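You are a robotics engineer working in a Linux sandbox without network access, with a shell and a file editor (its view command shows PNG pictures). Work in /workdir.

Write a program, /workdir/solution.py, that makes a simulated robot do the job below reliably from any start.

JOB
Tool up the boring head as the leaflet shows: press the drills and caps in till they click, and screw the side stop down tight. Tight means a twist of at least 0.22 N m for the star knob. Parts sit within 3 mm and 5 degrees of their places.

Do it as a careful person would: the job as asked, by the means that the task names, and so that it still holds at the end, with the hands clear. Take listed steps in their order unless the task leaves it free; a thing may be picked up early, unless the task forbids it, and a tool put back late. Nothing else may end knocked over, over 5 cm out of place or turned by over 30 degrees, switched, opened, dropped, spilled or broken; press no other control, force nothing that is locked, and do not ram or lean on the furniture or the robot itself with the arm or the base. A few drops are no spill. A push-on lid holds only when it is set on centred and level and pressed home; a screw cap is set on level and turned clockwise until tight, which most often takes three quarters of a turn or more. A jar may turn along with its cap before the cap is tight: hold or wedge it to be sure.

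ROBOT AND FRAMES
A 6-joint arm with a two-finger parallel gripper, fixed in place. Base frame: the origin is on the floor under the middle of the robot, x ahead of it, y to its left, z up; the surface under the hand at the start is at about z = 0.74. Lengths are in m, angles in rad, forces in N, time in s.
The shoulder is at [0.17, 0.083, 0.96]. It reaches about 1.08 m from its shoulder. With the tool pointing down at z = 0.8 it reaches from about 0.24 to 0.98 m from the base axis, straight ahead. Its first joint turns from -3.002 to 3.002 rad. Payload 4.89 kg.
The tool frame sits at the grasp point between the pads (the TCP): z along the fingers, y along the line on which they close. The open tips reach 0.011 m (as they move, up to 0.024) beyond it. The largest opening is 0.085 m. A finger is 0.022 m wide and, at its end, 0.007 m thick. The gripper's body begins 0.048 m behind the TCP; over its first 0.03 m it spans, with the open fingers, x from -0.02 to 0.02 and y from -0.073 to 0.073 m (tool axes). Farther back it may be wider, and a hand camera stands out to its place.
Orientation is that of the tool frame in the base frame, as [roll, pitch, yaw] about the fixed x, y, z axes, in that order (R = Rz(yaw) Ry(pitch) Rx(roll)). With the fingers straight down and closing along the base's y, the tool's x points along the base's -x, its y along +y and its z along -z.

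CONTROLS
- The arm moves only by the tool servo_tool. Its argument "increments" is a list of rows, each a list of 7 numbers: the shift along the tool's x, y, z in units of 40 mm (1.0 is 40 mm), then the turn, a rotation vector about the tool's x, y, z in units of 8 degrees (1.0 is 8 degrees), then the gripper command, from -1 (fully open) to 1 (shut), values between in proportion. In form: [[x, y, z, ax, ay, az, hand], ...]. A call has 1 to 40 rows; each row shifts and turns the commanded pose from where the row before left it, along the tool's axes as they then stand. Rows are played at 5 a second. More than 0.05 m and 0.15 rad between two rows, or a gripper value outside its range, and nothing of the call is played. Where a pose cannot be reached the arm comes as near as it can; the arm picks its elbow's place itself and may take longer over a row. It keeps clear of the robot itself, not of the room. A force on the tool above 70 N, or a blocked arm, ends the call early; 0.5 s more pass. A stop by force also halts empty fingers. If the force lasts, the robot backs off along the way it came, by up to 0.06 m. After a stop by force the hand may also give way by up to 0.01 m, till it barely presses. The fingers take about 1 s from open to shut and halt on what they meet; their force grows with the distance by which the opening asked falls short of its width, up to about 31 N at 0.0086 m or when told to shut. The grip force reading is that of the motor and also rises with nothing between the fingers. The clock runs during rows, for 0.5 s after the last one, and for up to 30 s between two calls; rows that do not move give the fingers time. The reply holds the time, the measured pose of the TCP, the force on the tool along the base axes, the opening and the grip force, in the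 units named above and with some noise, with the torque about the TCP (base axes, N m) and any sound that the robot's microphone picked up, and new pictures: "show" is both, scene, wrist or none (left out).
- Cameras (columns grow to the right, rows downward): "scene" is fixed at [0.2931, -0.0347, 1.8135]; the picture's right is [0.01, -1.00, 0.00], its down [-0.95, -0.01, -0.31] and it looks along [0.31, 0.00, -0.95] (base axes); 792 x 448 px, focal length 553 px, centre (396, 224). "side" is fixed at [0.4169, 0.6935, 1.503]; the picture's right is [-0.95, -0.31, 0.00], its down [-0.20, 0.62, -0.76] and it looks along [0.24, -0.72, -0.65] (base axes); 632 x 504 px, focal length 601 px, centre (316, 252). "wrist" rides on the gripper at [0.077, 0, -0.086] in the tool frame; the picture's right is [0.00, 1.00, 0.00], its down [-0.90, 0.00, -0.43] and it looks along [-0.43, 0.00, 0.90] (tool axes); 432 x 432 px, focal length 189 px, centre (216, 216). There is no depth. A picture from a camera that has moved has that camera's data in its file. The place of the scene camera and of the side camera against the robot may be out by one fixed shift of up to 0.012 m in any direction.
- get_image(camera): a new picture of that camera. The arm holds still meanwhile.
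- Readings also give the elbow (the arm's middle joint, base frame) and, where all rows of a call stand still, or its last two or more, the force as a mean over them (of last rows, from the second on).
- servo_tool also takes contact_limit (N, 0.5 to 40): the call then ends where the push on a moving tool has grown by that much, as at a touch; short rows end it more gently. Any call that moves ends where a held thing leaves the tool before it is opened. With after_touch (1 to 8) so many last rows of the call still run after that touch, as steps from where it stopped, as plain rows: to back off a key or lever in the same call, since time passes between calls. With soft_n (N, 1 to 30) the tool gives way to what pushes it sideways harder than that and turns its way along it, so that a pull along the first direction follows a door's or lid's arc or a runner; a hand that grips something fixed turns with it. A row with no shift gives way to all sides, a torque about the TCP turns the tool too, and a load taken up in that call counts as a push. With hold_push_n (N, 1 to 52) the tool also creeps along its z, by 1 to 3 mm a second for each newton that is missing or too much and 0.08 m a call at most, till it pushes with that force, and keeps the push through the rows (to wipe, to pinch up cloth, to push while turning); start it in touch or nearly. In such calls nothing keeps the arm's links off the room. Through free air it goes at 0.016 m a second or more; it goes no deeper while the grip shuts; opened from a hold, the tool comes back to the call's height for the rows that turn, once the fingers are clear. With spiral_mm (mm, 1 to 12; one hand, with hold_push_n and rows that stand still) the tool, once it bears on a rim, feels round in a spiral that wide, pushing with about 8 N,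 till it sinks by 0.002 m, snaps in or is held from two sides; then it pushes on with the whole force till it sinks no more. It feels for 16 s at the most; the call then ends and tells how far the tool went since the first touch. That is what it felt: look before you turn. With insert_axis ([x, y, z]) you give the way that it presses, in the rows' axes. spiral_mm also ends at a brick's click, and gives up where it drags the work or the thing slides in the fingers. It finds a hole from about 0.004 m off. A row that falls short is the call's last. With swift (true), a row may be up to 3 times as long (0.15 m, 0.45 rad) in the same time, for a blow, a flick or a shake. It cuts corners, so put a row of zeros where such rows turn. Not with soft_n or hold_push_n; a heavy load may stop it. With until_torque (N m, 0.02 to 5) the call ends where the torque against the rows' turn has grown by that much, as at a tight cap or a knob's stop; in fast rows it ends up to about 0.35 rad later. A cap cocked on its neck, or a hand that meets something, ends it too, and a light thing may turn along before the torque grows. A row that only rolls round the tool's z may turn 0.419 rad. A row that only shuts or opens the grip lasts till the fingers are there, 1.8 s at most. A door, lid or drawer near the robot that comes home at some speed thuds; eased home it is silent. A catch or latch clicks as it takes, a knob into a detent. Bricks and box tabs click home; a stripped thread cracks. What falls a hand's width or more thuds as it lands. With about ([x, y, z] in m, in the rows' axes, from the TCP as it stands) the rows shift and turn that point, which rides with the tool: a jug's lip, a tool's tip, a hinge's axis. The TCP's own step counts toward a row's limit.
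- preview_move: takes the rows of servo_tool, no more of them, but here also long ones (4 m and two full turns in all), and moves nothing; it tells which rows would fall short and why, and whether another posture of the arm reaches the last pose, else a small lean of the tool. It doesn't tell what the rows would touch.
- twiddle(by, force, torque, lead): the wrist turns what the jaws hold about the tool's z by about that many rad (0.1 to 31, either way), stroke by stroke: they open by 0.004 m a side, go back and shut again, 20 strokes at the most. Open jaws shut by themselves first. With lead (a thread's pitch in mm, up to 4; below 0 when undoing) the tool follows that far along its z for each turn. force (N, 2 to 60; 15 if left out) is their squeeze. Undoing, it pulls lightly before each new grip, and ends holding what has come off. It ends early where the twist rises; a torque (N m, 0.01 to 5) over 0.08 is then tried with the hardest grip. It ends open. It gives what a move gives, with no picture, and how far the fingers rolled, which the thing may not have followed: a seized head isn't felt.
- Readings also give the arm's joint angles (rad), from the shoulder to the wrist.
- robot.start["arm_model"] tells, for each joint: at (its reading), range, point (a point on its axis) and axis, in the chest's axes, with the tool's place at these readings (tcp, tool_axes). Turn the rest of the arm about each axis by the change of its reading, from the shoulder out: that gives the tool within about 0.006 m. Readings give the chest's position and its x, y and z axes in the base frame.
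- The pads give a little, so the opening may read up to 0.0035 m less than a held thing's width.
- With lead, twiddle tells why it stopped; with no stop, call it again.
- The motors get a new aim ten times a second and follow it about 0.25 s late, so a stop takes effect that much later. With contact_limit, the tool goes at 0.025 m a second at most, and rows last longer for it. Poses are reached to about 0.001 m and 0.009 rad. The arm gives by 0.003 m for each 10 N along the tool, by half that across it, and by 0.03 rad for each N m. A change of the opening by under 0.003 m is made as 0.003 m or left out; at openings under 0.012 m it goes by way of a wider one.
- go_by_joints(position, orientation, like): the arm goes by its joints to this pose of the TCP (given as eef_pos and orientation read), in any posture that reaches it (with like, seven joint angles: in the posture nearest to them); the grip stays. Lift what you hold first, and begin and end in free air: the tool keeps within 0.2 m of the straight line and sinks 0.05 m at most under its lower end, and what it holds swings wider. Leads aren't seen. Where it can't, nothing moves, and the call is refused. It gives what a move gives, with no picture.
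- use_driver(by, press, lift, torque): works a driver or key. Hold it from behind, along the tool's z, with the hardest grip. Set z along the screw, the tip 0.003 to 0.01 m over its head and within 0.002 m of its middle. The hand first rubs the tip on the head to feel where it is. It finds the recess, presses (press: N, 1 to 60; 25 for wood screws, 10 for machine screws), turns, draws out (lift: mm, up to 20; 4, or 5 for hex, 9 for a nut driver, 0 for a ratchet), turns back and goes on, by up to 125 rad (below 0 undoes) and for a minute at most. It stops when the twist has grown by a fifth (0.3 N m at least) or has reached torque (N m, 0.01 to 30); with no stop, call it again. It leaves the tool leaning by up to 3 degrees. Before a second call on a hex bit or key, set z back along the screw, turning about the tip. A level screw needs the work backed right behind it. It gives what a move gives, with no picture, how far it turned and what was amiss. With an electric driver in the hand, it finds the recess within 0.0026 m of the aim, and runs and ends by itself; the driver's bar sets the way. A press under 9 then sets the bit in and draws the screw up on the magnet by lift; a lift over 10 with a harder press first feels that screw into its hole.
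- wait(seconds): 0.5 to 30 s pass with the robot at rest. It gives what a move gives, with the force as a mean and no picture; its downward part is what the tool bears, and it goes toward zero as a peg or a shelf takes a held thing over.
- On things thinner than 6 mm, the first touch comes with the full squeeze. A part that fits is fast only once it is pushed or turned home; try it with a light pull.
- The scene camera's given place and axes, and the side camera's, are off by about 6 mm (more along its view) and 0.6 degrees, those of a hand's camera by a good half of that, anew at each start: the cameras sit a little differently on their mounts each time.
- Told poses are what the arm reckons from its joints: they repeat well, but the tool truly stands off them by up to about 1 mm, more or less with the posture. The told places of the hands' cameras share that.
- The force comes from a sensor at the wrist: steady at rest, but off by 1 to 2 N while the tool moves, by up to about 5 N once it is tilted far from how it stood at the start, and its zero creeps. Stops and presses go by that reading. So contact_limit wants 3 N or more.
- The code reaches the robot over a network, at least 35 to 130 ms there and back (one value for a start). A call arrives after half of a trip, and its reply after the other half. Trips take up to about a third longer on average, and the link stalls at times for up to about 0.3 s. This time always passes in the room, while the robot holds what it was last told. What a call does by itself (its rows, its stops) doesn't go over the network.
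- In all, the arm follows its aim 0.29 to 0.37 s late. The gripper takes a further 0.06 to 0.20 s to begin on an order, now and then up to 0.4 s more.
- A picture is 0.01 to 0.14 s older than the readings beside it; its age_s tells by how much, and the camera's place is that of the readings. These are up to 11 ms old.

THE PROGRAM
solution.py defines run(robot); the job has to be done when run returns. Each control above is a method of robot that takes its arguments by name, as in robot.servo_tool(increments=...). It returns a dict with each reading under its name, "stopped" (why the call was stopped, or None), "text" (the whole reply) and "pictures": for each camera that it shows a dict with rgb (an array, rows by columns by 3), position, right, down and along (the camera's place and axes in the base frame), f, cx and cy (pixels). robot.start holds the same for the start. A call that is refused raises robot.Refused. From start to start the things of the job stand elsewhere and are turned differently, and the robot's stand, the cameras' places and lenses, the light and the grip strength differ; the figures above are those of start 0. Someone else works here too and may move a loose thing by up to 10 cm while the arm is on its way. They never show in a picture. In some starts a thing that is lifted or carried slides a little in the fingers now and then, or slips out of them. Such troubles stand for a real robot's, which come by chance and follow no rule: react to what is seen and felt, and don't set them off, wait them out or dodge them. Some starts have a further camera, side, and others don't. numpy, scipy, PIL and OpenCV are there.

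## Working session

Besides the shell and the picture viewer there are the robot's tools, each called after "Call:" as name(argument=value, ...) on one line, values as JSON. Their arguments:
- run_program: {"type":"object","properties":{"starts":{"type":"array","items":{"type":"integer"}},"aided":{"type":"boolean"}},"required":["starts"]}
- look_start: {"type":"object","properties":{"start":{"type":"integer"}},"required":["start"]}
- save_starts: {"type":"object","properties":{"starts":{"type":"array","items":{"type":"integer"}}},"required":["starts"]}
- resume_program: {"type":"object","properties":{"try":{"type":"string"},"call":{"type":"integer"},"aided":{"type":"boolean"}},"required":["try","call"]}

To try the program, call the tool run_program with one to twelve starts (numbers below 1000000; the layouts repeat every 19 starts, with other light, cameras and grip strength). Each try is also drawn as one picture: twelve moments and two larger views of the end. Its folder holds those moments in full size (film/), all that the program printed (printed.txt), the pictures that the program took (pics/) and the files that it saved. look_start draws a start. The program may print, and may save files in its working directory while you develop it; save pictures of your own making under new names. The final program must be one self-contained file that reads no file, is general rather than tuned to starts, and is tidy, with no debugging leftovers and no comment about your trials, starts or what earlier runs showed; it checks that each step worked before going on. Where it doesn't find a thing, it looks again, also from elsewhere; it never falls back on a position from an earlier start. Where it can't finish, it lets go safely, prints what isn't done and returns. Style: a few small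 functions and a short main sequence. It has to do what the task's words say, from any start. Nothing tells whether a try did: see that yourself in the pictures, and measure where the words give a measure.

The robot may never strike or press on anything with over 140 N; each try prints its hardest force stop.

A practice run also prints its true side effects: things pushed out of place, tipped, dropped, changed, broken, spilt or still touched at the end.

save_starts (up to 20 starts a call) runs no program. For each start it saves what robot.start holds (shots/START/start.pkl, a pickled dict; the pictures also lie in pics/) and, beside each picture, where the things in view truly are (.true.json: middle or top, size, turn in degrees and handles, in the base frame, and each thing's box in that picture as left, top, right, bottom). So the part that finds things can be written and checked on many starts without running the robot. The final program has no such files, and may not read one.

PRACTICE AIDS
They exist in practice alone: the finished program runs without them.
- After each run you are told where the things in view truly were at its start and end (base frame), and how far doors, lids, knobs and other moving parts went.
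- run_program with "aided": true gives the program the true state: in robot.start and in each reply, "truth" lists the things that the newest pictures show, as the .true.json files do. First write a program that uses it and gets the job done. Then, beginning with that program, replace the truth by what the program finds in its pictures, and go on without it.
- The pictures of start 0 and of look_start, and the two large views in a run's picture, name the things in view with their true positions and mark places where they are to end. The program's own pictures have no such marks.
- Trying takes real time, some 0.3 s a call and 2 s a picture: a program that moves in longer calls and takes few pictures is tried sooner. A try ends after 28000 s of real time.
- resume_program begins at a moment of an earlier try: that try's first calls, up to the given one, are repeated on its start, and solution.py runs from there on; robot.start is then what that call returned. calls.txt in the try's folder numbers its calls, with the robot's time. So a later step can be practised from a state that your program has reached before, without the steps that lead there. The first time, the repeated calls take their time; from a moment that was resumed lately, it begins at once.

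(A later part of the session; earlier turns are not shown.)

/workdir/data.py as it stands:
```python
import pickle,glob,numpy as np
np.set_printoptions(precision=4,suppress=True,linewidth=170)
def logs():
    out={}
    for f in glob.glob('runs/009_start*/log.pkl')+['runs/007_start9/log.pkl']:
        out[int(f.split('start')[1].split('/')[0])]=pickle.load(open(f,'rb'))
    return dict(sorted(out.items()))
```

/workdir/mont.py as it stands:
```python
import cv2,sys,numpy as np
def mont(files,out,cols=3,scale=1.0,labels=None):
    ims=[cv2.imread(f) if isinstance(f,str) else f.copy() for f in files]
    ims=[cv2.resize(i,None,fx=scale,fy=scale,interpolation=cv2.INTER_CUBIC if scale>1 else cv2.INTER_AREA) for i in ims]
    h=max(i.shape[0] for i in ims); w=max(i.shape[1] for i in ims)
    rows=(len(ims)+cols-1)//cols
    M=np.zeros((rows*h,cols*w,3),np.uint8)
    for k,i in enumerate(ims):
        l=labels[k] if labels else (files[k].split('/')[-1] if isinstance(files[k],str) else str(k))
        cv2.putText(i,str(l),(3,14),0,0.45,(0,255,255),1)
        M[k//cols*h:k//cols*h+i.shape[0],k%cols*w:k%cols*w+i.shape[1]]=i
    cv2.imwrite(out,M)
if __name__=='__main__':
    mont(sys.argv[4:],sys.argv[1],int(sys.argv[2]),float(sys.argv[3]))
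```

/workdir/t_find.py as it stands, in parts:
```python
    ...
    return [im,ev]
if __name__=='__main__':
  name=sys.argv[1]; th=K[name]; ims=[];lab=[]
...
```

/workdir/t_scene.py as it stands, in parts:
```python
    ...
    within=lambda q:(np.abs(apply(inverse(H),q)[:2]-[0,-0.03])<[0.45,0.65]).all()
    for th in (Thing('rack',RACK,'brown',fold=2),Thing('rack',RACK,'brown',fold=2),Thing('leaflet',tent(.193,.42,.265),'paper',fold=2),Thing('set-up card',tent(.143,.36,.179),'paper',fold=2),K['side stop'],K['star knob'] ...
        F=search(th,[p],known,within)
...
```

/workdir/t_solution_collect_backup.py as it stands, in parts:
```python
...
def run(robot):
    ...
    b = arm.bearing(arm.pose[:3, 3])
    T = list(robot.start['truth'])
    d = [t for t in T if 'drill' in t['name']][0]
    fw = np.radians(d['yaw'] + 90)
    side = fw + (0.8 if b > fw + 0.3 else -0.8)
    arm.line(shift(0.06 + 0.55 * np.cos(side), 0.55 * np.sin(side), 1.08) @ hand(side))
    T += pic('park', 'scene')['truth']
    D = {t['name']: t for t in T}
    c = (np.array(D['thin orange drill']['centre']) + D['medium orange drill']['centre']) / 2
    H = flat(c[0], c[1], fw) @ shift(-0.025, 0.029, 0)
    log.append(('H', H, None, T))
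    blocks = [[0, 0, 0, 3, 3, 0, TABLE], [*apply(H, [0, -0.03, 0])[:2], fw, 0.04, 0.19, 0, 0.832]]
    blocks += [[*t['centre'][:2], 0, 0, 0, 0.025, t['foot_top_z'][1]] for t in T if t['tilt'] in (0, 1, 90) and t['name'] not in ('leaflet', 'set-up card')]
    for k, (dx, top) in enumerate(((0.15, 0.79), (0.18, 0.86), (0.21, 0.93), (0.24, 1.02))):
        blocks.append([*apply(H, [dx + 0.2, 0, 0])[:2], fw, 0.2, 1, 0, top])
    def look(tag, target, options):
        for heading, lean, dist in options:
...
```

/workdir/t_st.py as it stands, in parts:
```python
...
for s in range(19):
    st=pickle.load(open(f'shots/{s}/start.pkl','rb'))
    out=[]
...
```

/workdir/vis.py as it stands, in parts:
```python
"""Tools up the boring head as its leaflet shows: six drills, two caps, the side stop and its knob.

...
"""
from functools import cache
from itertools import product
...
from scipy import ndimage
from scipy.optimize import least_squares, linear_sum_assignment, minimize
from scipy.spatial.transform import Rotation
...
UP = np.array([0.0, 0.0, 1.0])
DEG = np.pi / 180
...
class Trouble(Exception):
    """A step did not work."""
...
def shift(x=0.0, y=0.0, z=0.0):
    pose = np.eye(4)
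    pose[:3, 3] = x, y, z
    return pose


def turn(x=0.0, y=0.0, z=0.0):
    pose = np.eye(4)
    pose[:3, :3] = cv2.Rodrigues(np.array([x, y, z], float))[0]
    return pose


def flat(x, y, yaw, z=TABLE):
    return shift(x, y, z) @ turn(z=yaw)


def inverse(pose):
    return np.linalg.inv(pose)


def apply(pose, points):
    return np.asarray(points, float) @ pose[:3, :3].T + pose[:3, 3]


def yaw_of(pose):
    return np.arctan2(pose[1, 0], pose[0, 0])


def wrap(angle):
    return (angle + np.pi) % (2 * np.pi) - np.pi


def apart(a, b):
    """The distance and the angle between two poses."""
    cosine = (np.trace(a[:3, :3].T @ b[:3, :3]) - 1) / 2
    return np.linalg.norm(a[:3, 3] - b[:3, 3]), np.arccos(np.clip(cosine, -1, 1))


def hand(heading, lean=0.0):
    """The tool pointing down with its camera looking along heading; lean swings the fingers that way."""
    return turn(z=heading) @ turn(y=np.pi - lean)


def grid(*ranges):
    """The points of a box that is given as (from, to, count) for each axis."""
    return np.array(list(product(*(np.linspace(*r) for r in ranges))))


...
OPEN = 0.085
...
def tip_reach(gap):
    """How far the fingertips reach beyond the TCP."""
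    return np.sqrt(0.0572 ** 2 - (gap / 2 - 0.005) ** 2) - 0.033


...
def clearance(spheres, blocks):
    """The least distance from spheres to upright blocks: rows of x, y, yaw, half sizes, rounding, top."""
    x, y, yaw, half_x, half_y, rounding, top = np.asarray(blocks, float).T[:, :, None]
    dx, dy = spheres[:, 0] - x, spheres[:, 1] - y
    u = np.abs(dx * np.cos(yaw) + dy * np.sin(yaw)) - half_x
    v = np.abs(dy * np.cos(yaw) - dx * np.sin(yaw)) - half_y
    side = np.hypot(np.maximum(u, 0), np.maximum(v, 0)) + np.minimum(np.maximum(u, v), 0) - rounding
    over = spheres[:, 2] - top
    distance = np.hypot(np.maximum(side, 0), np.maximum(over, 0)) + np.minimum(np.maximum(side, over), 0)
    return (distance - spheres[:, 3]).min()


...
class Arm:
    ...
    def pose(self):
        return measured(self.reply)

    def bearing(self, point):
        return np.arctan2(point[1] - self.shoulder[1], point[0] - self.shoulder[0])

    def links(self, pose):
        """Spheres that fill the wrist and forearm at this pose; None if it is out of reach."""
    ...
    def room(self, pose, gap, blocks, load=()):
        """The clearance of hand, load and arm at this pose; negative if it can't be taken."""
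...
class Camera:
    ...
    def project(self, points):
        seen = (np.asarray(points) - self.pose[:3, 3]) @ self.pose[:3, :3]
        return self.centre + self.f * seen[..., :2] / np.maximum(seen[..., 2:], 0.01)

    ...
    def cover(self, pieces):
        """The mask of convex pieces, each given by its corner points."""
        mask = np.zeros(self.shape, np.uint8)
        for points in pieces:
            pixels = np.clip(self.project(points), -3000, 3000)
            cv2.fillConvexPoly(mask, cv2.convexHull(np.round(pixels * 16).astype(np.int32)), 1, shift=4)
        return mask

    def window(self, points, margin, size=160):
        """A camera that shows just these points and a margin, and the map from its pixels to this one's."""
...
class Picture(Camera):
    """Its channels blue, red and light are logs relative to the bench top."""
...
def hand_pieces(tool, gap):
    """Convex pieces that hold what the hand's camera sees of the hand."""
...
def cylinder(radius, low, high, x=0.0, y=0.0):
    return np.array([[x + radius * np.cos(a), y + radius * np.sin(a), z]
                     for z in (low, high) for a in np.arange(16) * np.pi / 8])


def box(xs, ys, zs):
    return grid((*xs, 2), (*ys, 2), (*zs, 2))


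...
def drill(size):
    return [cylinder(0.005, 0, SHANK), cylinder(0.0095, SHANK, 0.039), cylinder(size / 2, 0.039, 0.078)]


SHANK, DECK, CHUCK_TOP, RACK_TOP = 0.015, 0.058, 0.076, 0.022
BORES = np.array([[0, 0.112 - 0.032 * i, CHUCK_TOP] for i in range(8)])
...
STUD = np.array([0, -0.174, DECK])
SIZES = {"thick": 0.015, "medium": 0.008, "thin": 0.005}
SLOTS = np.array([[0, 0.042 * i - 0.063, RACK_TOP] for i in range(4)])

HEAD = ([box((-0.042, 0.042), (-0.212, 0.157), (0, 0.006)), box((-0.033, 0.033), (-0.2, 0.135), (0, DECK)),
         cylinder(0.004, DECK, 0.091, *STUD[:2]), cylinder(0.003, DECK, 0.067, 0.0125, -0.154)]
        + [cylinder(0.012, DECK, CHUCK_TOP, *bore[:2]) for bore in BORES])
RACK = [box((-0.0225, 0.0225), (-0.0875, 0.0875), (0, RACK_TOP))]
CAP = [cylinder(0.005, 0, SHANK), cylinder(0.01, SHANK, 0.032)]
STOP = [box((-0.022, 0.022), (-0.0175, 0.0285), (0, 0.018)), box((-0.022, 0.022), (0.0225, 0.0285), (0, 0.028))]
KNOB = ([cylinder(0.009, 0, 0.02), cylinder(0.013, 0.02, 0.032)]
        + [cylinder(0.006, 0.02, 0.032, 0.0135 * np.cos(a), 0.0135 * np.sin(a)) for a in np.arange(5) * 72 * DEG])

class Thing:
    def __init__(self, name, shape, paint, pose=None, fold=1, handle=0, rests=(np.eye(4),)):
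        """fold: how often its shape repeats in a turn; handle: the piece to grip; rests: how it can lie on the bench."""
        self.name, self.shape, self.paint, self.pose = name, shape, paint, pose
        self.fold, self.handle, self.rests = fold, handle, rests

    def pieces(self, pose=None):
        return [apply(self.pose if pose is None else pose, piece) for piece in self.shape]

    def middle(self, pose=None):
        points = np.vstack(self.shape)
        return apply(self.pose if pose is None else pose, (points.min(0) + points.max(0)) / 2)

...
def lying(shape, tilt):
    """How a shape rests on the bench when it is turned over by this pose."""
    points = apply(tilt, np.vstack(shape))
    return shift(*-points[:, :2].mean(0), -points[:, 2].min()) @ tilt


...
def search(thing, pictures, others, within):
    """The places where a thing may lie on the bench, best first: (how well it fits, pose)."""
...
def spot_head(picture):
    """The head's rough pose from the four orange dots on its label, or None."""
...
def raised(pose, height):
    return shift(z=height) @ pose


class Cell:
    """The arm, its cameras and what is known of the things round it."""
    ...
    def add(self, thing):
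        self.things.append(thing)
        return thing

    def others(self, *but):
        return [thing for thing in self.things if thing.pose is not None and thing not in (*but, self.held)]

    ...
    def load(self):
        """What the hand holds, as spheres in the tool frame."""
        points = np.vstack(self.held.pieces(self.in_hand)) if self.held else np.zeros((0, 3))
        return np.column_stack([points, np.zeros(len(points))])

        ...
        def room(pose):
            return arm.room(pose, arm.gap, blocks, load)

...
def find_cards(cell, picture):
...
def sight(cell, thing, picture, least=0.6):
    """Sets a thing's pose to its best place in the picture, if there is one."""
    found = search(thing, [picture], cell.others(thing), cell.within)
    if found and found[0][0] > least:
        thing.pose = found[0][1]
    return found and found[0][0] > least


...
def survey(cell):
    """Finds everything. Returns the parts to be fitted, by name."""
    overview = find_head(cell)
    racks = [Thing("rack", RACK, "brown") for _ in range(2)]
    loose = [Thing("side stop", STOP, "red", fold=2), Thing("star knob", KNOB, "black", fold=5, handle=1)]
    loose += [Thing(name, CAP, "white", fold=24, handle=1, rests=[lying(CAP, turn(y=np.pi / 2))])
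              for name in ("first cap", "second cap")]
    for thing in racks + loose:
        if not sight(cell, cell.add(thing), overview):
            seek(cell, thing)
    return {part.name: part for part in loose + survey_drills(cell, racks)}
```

```bash
cd /workdir && python - <<'EOF'
s=open('/workdir/src/d_things.py').read()
s=s.replace("STOP = [box((-0.022, 0.022), (-0.0175, 0.0285), (0, 0.018)), box((-0.022, 0.022), (0.0225, 0.0285), (0, 0.028))]","STOP = [box((-0.022, 0.022), (-0.016, 0.03), (0, BLOCK)), box((-0.022, 0.022), (0.024, 0.03), (0, 0.028))]")
s=s.replace("SHANK, DECK, CHUCK_TOP, RACK_TOP = 0.015, 0.058, 0.076, 0.022","SHANK, DECK, CHUCK_TOP, STUD_TOP, RACK_TOP, BLOCK = 0.015, 0.058, 0.076, 0.091, 0.022, 0.018")
s=s.replace("cylinder(0.004, DECK, 0.091,","cylinder(0.004, DECK, STUD_TOP,")
s=s.replace("KNOB = ([cylinder(0.009, 0, 0.02), cylinder(0.013, 0.02, 0.032)]","KNOB = ([cylinder(0.009, 0, 0.013), cylinder(0.009, 0.013, 0.02), cylinder(0.013, 0.02, 0.032)]")
s=s.replace("fold=1, handle=0","ways=4, handle=0").replace("self.fold, self.handle, self.rests = fold,","self.ways, self.handle, self.rests = ways,")
s=s.replace('"""fold: how often its shape repeats in a turn; handle: the piece to grip; rests: how it can lie on the bench."""','"""ways: from how many sides it can be gripped; handle: by which piece; rests: how it can lie on the bench."""')
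open('/workdir/src/d_things.py','w').write(s)
s=open('/workdir/src/g_survey.py').read()
s=s.replace('"red", fold=2)','"red")').replace("fold=5","ways=10").replace("fold=24","ways=24")
open('/workdir/src/g_survey.py','w').write(s)
EOF
cat > src/h_plan.py <<'EOF'


# ---------------------------------------------------------------- choosing grasps

Move = namedtuple("Move", "grip width opening goal")
LEANS = np.array([0, 12, -12, 24, -24, 35, -35, 45, -45, 53, -53]) * DEG
HOVER, RELEASE = 0.05, 0.008


def upright(pose):
    return pose[2, 2] > 0.9


def spins(pose, count=24):
    return [shift(*pose[:3, 3]) @ turn(z=2 * np.pi * k / count) @ shift(*-pose[:3, 3]) @ pose for k in range(count)]


def strain(arm, tool, gap, blocks, most_lean=55 * DEG):
    """The cost of working at a pose: it grows with lean and with lack of room, and is infinite if it can't be done."""
    lean = np.arccos(np.clip(-tool[2, 2], -1, 1))
    if lean > most_lean or arm.links(raised(tool, HOVER + 0.03)) is None or arm.room(tool, gap, blocks) < 0.001:
        return np.inf
    lack = 1 - min(arm.room(raised(tool, 0.006), gap, blocks) / 0.008, 1)
    return lean + 4 * lack ** 2 + 0.05 * abs(wrap(yaw_of(tool) + np.pi - arm.bearing(tool[:3, 3])))


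def grasps(cell, part, pose):
    """The ways to take a part that rests at this pose, cheapest first: (cost, tool in the part's frame, width, opening)."""
    points, handle = np.vstack(part.pieces(pose)), part.pieces(pose)[part.handle]
    blocks = np.vstack([cell.blocks(part), Thing(part.name, part.shape, None, pose).blocks()])
    on_end = abs(pose[2, 2]) > 0.9
    yaw, ways = (yaw_of(pose), part.ways) if on_end else (np.arctan2(pose[1, 2], pose[0, 2]), 4)
    found = []
    for way, lean, along in product(range(ways), LEANS, (0,) if on_end else (0, 0.003)):
        tool = hand(yaw + np.pi / 2 + 2 * np.pi * way / ways, lean)
        spread, centre = points @ tool[:3, 1], handle.mean(0) + along * pose[:3, 2]
        centre += ((spread.min() + spread.max()) / 2 - centre @ tool[:3, 1]) * tool[:3, 1]
        centre[2] = handle[:, 2].min() + 0.003 + 0.01 * np.cos(lean) + 0.011 * abs(np.sin(lean))
        width = np.ptp(spread)
        tool[:3, 3] = centre - (tip_reach(min(width, OPEN)) - 0.01) * tool[:3, 2]
        for slack, cost in ((0.016, 0), (0.009, 0.3)):
            if width + slack <= OPEN:
                cost += strain(cell.arm, tool, width + slack, blocks) + 30 * along + 5 * width
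                found.append((cost, inverse(pose) @ tool, width, width + slack))
    return sorted((grasp for grasp in found if grasp[0] < np.inf), key=first)


def plan(cell, part, pose, goals, most_lean=55 * DEG, enough=0.0):
    """The cheapest move that takes a part from this pose to one of the goals, or None."""
    blocks, best, move = cell.blocks(part), np.inf, None
    for cost, grip, width, opening in grasps(cell, part, pose):
        if cost > best or best < enough:
            break
        for goal in goals:
            total = cost + strain(cell.arm, goal @ grip, width + RELEASE, blocks, most_lean)
            if total < best:
                best, move = total, Move(grip, width, opening, goal)
    return move


def stages(cell, part):
    """Where a part may be put down on its way, group by group: (resting pose, poses to let go at)."""
    if part.ways == 24:
        taken = [other.pose[:3, 3] for other in cell.others(part)]
        yield [(slot, spins(raised(slot, 0.005))) for slot in cell.slots
               if np.linalg.norm(taken - slot[:3, 3], axis=1).min() > 0.01]
    blocks = cell.blocks(part)[1:]
    spots = apply(cell.head.pose, grid((-0.2, -0.14, 2), (-0.21, 0.21, 7), (0, 0, 1)))
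    spots = sorted(spots, key=lambda spot: -min(clearance(np.r_[spot, 0][None], blocks), 0.12) + abs(spot[0] - 0.65) / 10)
    for rest in part.rests:
        poses = [flat(*spot[:2], yaw, cell.head.pose[2, 3]) @ rest for spot in spots[:2] for yaw in np.arange(8) * 45 * DEG]
        yield [(pose, [pose]) for pose in poses]


def next_move(cell, part, goals, most_lean):
    """The first move of the shortest chain of moves that brings a part to a goal, and whether it is the last."""
    move = plan(cell, part, part.pose, goals, most_lean)
    if move:
        return move, True
    for group in stages(cell, part):
        goals = [pose for rest, poses in group if plan(cell, part, rest, goals, most_lean, enough=9) for pose in poses]
        most_lean = 55 * DEG
        move = plan(cell, part, part.pose, goals)
        if move:
            return move, False
    raise Trouble(f"there is no way to grip the {part.name}")
EOF
sed -i 's/^from functools import cache/from collections import namedtuple\nfrom functools import cache/; s/, linear_sum_assignment, minimize/, linear_sum_assignment/' src/a_base.py
cat src/[a-z]_*.py > vis.py
cat > t_plan.py <<'EOF'
from vis import *
import data, pickle, time, sys
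L=data.logs(); CAL=pickle.load(open('cal.pkl','rb'))
class R: pass
def make(s):
    r=R(); r.start=pickle.load(open(f'shots/{s}/start.pkl','rb')); cell=Cell(r)
    log=L[s]; H,fix=CAL[s]; cell.head.pose=H
    l=[l for l in log if l[0]=='park'][0]; p=Picture(l[1]); p.pose=H@inverse(spot_head(p))@p.pose
    find_cards(cell,p)
    for y in (0.287,-0.343):
        rk=cell.add(Thing('rack',RACK,'brown',H@shift(0.025,y))); cell.slots+=[rk.pose@shift(*sl-SHANK*UP) for sl in SLOTS]
    P={}
    for (t,c),sl in zip(product(SIZES,('black','orange')),[1,6,3,7,5,0]):
        P[f'{t} {c} drill']=cell.add(Thing(f'{t} {c} drill',drill(SIZES[t]),c,cell.slots[sl],24,1))
    loose=[Thing("side stop", STOP, "red"), Thing("star knob", KNOB, "black", ways=10, handle=1)]+[Thing(name, CAP, "white", ways=24, handle=1, rests=[lying(CAP, turn(y=np.pi / 2))]) for name in ("first cap", "second cap")]
    for t in loose:
        sight(cell,cell.add(t),p); P[t.name]=t
        if t.pose is None: continue
        # sharpen from wrist pictures
        for l in log:
            if l[0] in ('side stop','star knob','blanking cap') and l[0][-3:]==t.name[-3:]:
                q=Picture(l[1],fix,hand_pieces(l[2],OPEN))
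                F=search(t,[q],cell.others(t),lambda x:np.linalg.norm((x-t.middle())[:2])<0.02)
                if F and F[0][0]>0.75: t.pose=F[0][1]; break
    return cell,P
def ln(T): return round(np.arccos(np.clip(-T[2,2],-1,1))/DEG*(1 if T[2,0]<=1e-6 else -1))
if __name__=='__main__':
  for s in L:
    cell,P=make(s); H=cell.head.pose; out=[]; t0=time.time()
    jobs=[(n,spins(H@shift(*BORES[b-1]-SHANK*UP)),55) for n,b in (('thick black drill',1),('thick orange drill',8),('medium orange drill',2),('medium black drill',7),('thin orange drill',4),('thin black drill',5),('first cap',3),('second cap',6))]
    jobs+=[('side stop',[H@shift(*STUD)],55),('star knob',spins(H@shift(*STUD[:2],STUD_TOP-0.003)),1)]
    for n,goals,ml in jobs:
        part=P[n]; o=n.replace(' drill','').replace(' ','')[:8]+':'
        try:
            for k in range(4):
                m,last=next_move(cell,part,goals,ml*DEG)
                a,b=part.pose@m.grip,m.goal@m.grip
                o+=f"[{ln(a)},{ln(b)} r{cell.arm.room(raised(a,.006),m.opening,cell.blocks(part))*1e3:.0f},{cell.arm.room(raised(b,.006),m.width+RELEASE,cell.blocks(part))*1e3:.0f}]"
                part.pose=m.goal
                if last: break
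                part.pose=next((sl for sl in cell.slots if apart(sl,m.goal)[0]<0.008),m.goal)
        except Trouble as e: o+=str(e)
        out.append(o)
    print(s,' '.join(out),round(time.time()-t0))
EOF
python t_plan.py
```

```text
0 thickbla:[0,0 r10,9] thickora:[0,0 r10,9] mediumor:[0,0 r10,10] mediumbl:[0,0 r10,10] thinoran:[0,0 r10,9] thinblac:[0,0 r10,8] firstcap:there is no way to grip the first cap secondca:[45,-45 r10,8][0,0 r10,10] sidestop:[0,0 r12,10] starknob:[0,0 r24,18] 23
1 thickbla:[0,0 r10,9] thickora:[0,0 r10,9] mediumor:[0,0 r10,10] mediumbl:[12,12 r10,10] thinoran:[0,0 r10,9] thinblac:[0,0 r10,8] firstcap:[24,24 r10,10][-45,45 r11,8][0,0 r10,10] secondca:[24,24 r11,11][-53,37 r10,8][0,0 r10,10] sidestop:[0,0 r12,10] starknob:[0,0 r24,17] 37
2 thickbla:[0,0 r10,9] thickora:[0,0 r10,9] mediumor:[0,0 r10,10] mediumbl:[12,12 r10,10] thinoran:[0,0 r10,9] thinblac:[0,0 r10,8] firstcap:[-53,37 r10,8][0,0 r10,10] secondca:[35,-55 r10,8][0,0 r10,10] sidestop:[0,0 r12,10] starknob:[24,24 r24,24][0,0 r25,17] 19
3 thickbla:[12,12 r9,9] thickora:[0,0 r10,9] mediumor:[0,0 r10,10] mediumbl:[24,24 r10,8] thinoran:[12,12 r10,9] thinblac:[0,0 r10,8] firstcap:[-35,55 r9,8][24,24 r10,10] secondca:[-53,37 r10,8][24,24 r10,10] sidestop:[0,0 r12,10] starknob:[24,24 r24,23][0,0 r25,18] 19
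5 thickbla:[0,0 r10,9] thickora:[0,0 r10,9] mediumor:[0,0 r10,10] mediumbl:[0,0 r10,10] thinoran:[0,0 r10,9] thinblac:[0,0 r10,8] firstcap:[0,0 r10,10][-35,55 r11,8][0,0 r10,10] secondca:[-35,55 r10,8][0,0 r10,10] sidestop:[12,12 r7,10] starknob:[0,0 r24,18] 31
6 thickbla:[0,0 r10,9] thickora:[0,0 r10,9] mediumor:[0,0 r10,10] mediumbl:[0,0 r10,10] thinoran:[0,0 r10,9] thinblac:[0,0 r10,8] firstcap:[0,0 r10,10][-53,37 r11,8][0,0 r10,10] secondca:[0,0 r10,10][-45,45 r11,8][0,0 r10,10] sidestop:[0,0 r12,10] starknob:[12,12 r3,24][0,0 r25,18] 45
8 thickbla:[0,0 r10,9] thickora:[0,0 r10,9] mediumor:[0,0 r10,10] mediumbl:[0,0 r10,10] thinoran:[0,0 r10,9] thinblac:[0,0 r10,8] firstcap:[-53,37 r10,8][0,0 r10,10] secondca:[45,-45 r10,8][0,0 r10,10] sidestop:[0,0 r12,10] starknob:[0,0 r4,17] 17
9 thickbla:[12,12 r9,10] thickora:[24,24 r6,9] mediumor:[12,12 r10,10] mediumbl:[12,12 r10,10] thinoran:[12,12 r10,10] thinblac:[24,24 r10,8] firstcap:[35,-55 r10,8][12,12 r10,10] secondca:[35,-55 r10,8][12,12 r10,10] sidestop:[35,35 r12,12][0,0 r14,10] starknob:[12,12 r3,25][0,0 r26,22] 17
11 thickbla:[0,0 r10,9] thickora:[0,0 r10,9] mediumor:[0,0 r10,10] mediumbl:[0,0 r10,10] thinoran:[0,0 r10,9] thinblac:[0,0 r10,8] firstcap:[12,12 r11,11][-53,37 r11,8][0,0 r10,10] secondca:there is no way to grip the second cap sidestop:[0,0 r12,10] starknob:[0,0 r24,18] 34
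13 thickbla:[0,0 r10,9] thickora:[0,0 r10,9] mediumor:[0,0 r10,10] mediumbl:[0,0 r10,10] thinoran:[0,0 r10,9] thinblac:[0,0 r10,8] firstcap:[0,0 r10,11][53,-37 r8,8][0,0 r10,10] secondca:[0,0 r10,11][-53,37 r11,8][0,0 r10,10] sidestop:[0,0 r12,10] starknob:[12,12 r6,24][0,0 r26,18] 44
15 thickbla:[0,0 r10,9] thickora:[0,0 r10,9] mediumor:[0,0 r10,10] mediumbl:[0,0 r10,10] thinoran:[0,0 r10,9] thinblac:[0,0 r10,8] firstcap:[45,-45 r10,8][0,0 r10,10] secondca:[45,-45 r10,8][0,0 r10,10] sidestop:[0,0 r12,10] starknob:[0,0 r8,20] 16
16 thickbla:[12,12 r9,9] thickora:[0,0 r10,9] mediumor:[0,0 r10,10] mediumbl:[12,12 r10,10] thinoran:[0,0 r10,9] thinblac:[0,0 r10,8] firstcap:[12,12 r11,10][-53,37 r10,8][0,0 r10,10] secondca:[12,12 r10,10][-45,45 r10,8][0,0 r10,10] sidestop:[0,0 r12,10] starknob:[0,0 r24,17] 32
17 thickbla:[12,12 r9,9] thickora:[0,0 r10,9] mediumor:[0,0 r10,10] mediumbl:[12,12 r10,10] thinoran:[0,0 r10,9] thinblac:[0,0 r10,8] firstcap:[12,12 r8,11][-53,37 r10,8][0,0 r10,10] secondca:[-53,37 r10,8][0,0 r10,10] sidestop:[0,0 r12,10] starknob:[24,24 r24,24][0,0 r25,17] 28
```

```bash
cd /workdir
cat > t_v.py <<'EOF'
from t_plan import *
import mont
ims=[];lab=[]
for s,y0 in ((0,0.17),(11,-0.23),(6,0.0),(13,-0.1)):
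    cell,P=make(s); H,fix=CAL[s]
    tag='blanking cap' if s in(0,11) else 'star knob'
    c=[(Picture(l[1],fix),l[1]) for l in L[s] if l[0]==tag]
    p,shot=min(c,key=lambda q:np.linalg.norm(q[0].project(apply(H,[0.02,y0,0]))-[215,170]))
    cam,aff=p.window(apply(H,[[0.0 if s in (0,11) else -0.04,y0,0]]),0.07,700)
    im=cv2.warpAffine(shot['rgb'][:,:,::-1].copy(),aff,(700,700),flags=cv2.INTER_CUBIC|cv2.WARP_INVERSE_MAP)
    im=cv2.convertScaleAbs(im,alpha=1.5)
    for t in cell.others():
        if 'card' in t.name or 'leaf' in t.name or 'drill' in t.name: continue
        for pc in t.pieces():
            cc,_=cv2.findContours(cam.cover([pc]),cv2.RETR_LIST,cv2.CHAIN_APPROX_NONE); cv2.drawContours(im,cc,-1,(0,0,255),1)
    ims.append(im);lab.append(s)
mont.mont(ims,'v/a.png',2,1.0,lab)
EOF
python t_v.py
```

```text
(no output)
```

View /workdir/v/a.png

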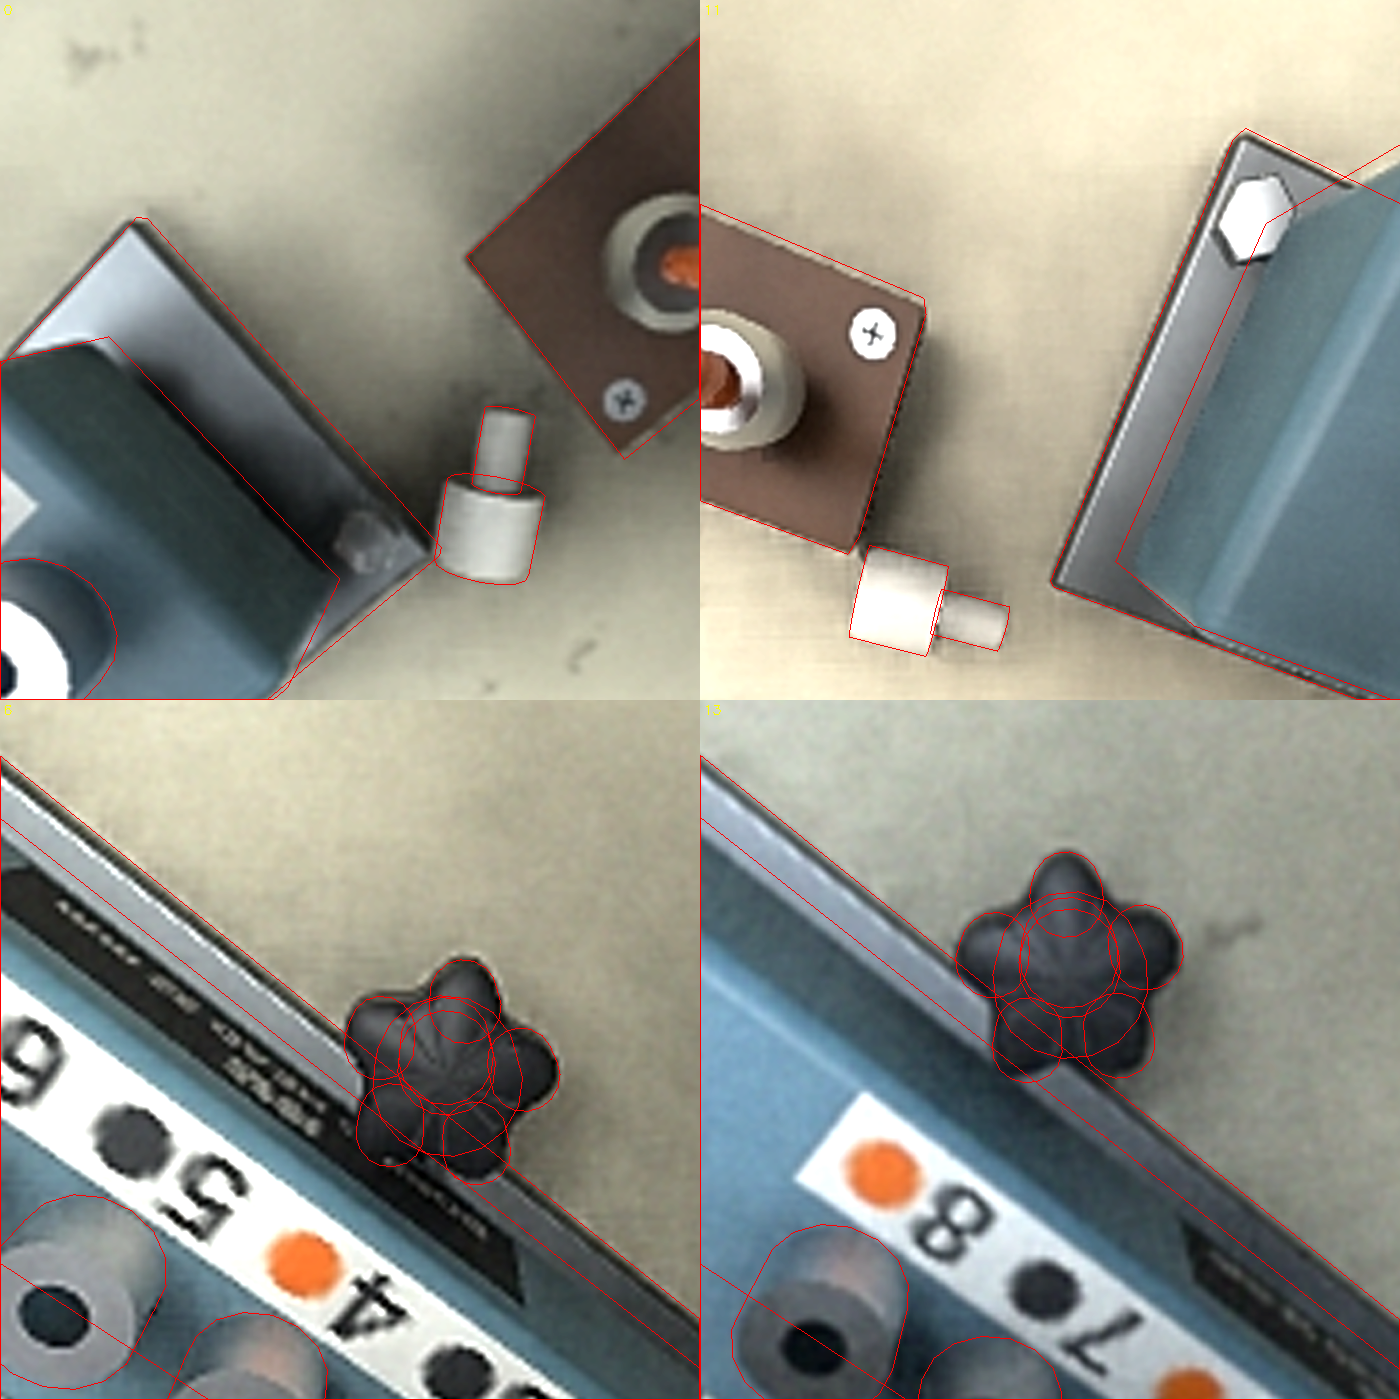

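```bash
cd /workdir && python - <<'EOF'
s=open('/workdir/src/d_things.py').read()
s=s.replace("""box((-0.033, 0.033), (-0.2, 0.135), (0, DECK)),
""","""box((-0.033, 0.033), (-0.198, 0.136), (0, DECK)),
         cylinder(0.007, 0, 0.011, 0.032, 0.147), cylinder(0.007, 0, 0.011, -0.032, -0.202),
""")
s=s.replace("[cylinder(0.006, 0.02, 0.032, 0.0135 * np.cos(a), 0.0135 * np.sin(a)) for a in np.arange(5) * 72 * DEG])","[apply(turn(z=k * 72 * DEG), cylinder(0.006, 0.02, 0.032, 0.0135)) for k in range(5)])")
open('/workdir/src/d_things.py','w').write(s)

s=open('/workdir/src/h_plan.py').read()
a=s.index('def strain'); b=s.index('def stages')
s=s[:a]+'''def lean_of(tool):
    return np.arccos(np.clip(-tool[2, 2], -1, 1))


def strain(arm, tool, gap, blocks):
    """The cost of working at a pose: it grows with lack of room, and is infinite if it can't be done."""
    if arm.links(raised(tool, HOVER + 0.03)) is None or arm.room(tool, gap, blocks) < 0.001:
        return np.inf
    lack = 1 - min(arm.room(raised(tool, 0.006), gap, blocks) / 0.008, 1)
    return 4 * lack ** 2 + 0.05 * abs(wrap(yaw_of(tool) + np.pi - arm.bearing(tool[:3, 3])))


def grasps(part, pose):
    """The grips on a part that rests at this pose, cheapest first: (cost, tool pose, width)."""
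    points, low = np.vstack(part.pieces(pose)), part.pieces(pose)[part.handle][:, 2].min() + 0.003
    on_end = abs(pose[2, 2]) > 0.9
    yaw, ways = (yaw_of(pose), part.ways) if on_end else (np.arctan2(pose[1, 2], pose[0, 2]), 24)
    found = []
    for way in range(ways):
        frame = turn(z=yaw + np.pi / 2 + 2 * np.pi * way / ways)
        ahead, across, _ = (points @ frame[:3, :3]).T
        touches = [(ahead[side].min() + ahead[side].max()) / 2
                   for side in (across < across.min() + 0.0006, across > across.max() - 0.0006)]
        square, width = on_end or way % 12 == 6, np.ptp(across)
        if np.ptp(touches) > 0.013 or width > OPEN - 0.01:
            continue
        for lean, off in product(LEANS if square else LEANS[:5], (0,) if on_end else (0, 0.003, -0.003)):
            height = low + 0.01 * np.cos(lean) + 0.011 * abs(np.sin(lean))
            tool = (frame @ shift(np.mean(touches) + off, across.min() + width / 2, height) @ hand(0, lean)
                    @ shift(z=0.01 - tip_reach(width)))
            found.append((abs(lean) + 30 * abs(off) + 5 * width + (0 if square else 0.5), tool, width))
    return sorted(found, key=first)


def plan(cell, part, pose, goals, most_lean=MOST_LEAN, enough=0.1):
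    """The cheapest move that takes a part from this pose to one of the goals, or None."""
    blocks, own = cell.blocks(part), Thing(part.name, part.shape, None, pose).blocks()
    best, move = np.inf, None
    for cost, tool, width in grasps(part, pose):
        grip = inverse(pose) @ tool
        options = [goal for goal in goals if cost + lean_of(goal @ grip) < best - enough and lean_of(goal @ grip) < most_lean]
        if options:
            extra, opening = min((more + strain(cell.arm, tool, min(width + slack, OPEN), np.vstack([blocks, own])), width + slack)
                                 for slack, more in ((0.016, 0), (0.009, 0.3)))
            for goal in options:
                total = cost + extra + lean_of(goal @ grip)
                if total < best - enough:
                    total += strain(cell.arm, goal @ grip, width + RELEASE, blocks)
                    if total < best:
                        best, move = total, Move(grip, width, opening, goal)
    return move


'''+s[b:]
s=s.replace("HOVER, RELEASE = 0.05, 0.008","HOVER, RELEASE, MOST_LEAN = 0.05, 0.008, 56 * DEG").replace("most_lean = 55 * DEG","most_lean = MOST_LEAN").replace("enough=9","enough=99")
open('/workdir/src/h_plan.py','w').write(s)

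s=open('/workdir/src/b_arm.py').read()
s=s.replace("""    x, y, yaw, half_x, half_y, rounding, top = np.asarray(blocks, float).T[:, :, None]
""","""    x, y, yaw, half_x, half_y, rounding, top = np.float32(blocks).T[:, :, None]
    spheres = np.float32(spheres)
""").replace("side = np.hypot(np.maximum(u, 0), np.maximum(v, 0))","side = np.sqrt(np.maximum(u, 0) ** 2 + np.maximum(v, 0) ** 2)").replace("distance = np.hypot(np.maximum(side, 0), np.maximum(over, 0))","distance = np.sqrt(np.maximum(side, 0) ** 2 + np.maximum(over, 0) ** 2)")
open('/workdir/src/b_arm.py','w').write(s)
EOF
cat src/[a-z]_*.py > vis.py; sed -i 's/,55) for n,b/,56) for n,b/; s/\],55),(/],56),(/' t_plan.py; python t_plan.py | sed 's/thickbla.*firstcap/firstcap/'
```

```text
0 firstcap:[0,0 r9,10][-35,55 r10,8][0,0 r10,8] secondca:[35,-55 r10,8][0,0 r10,8] sidestop:[0,0 r12,10] starknob:[0,0 r24,25] 12
1 firstcap:[24,24 r10,10][-35,55 r11,8][0,0 r10,8] secondca:[12,12 r11,11][-35,55 r11,8][0,0 r10,8] sidestop:[0,0 r12,10] starknob:[0,0 r24,25] 20
2 firstcap:[35,-55 r10,8][0,0 r10,8] secondca:[35,-55 r10,8][0,0 r10,8] sidestop:[0,0 r12,10] starknob:[24,24 r24,24][0,0 r25,19] 3
3 firstcap:[35,-55 r9,8][12,12 r10,10] secondca:[35,-55 r10,8][12,12 r10,9] sidestop:[0,0 r12,10] starknob:[24,24 r24,23][0,0 r25,25] 3
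5 firstcap:[-35,55 r10,8][0,0 r10,8] secondca:[-35,55 r10,8][0,0 r10,8] sidestop:[12,12 r7,10] starknob:[0,0 r24,25] 2
6 firstcap:[0,0 r10,10][-35,55 r11,8][0,0 r10,8] secondca:[0,0 r10,10][-35,55 r11,8][0,0 r10,8] sidestop:[0,0 r12,10] starknob:[12,12 r2,24][0,0 r25,19] 20
8 firstcap:[-35,55 r10,8][0,0 r10,8] secondca:[35,-55 r10,8][0,0 r10,8] sidestop:[0,0 r12,10] starknob:[0,0 r4,25] 3
9 firstcap:[35,-55 r10,8][12,12 r10,10] secondca:[35,-55 r10,8][12,12 r10,9] sidestop:[35,35 r12,12][0,0 r14,10] starknob:[12,12 r3,25][0,0 r26,25] 3
11 firstcap:[24,24 r10,11][-35,55 r11,8][0,0 r10,8] secondca:[0,0 r8,11][-35,55 r11,8][0,0 r10,8] sidestop:[0,0 r12,10] starknob:[0,0 r13,25] 19
13 firstcap:[0,0 r10,11][35,-55 r11,8][0,0 r10,8] secondca:[0,0 r10,11][-35,55 r11,8][0,0 r10,8] sidestop:[0,0 r12,10] starknob:[12,12 r5,24][0,0 r26,19] 19
15 firstcap:[35,-55 r10,8][0,0 r10,8] secondca:[35,-55 r10,8][0,0 r10,8] sidestop:[0,0 r12,10] starknob:[0,0 r8,25] 2
16 firstcap:[-12,-12 r10,10][-35,55 r11,8][0,0 r10,8] secondca:[12,12 r10,10][-35,55 r11,8][0,0 r10,8] sidestop:[0,0 r12,10] starknob:[0,0 r24,19] 17
17 firstcap:[12,12 r8,11][-35,55 r11,8][0,0 r10,8] secondca:[35,-55 r10,8][0,0 r10,8] sidestop:[0,0 r12,10] starknob:[24,24 r24,24][0,0 r25,26] 10
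```

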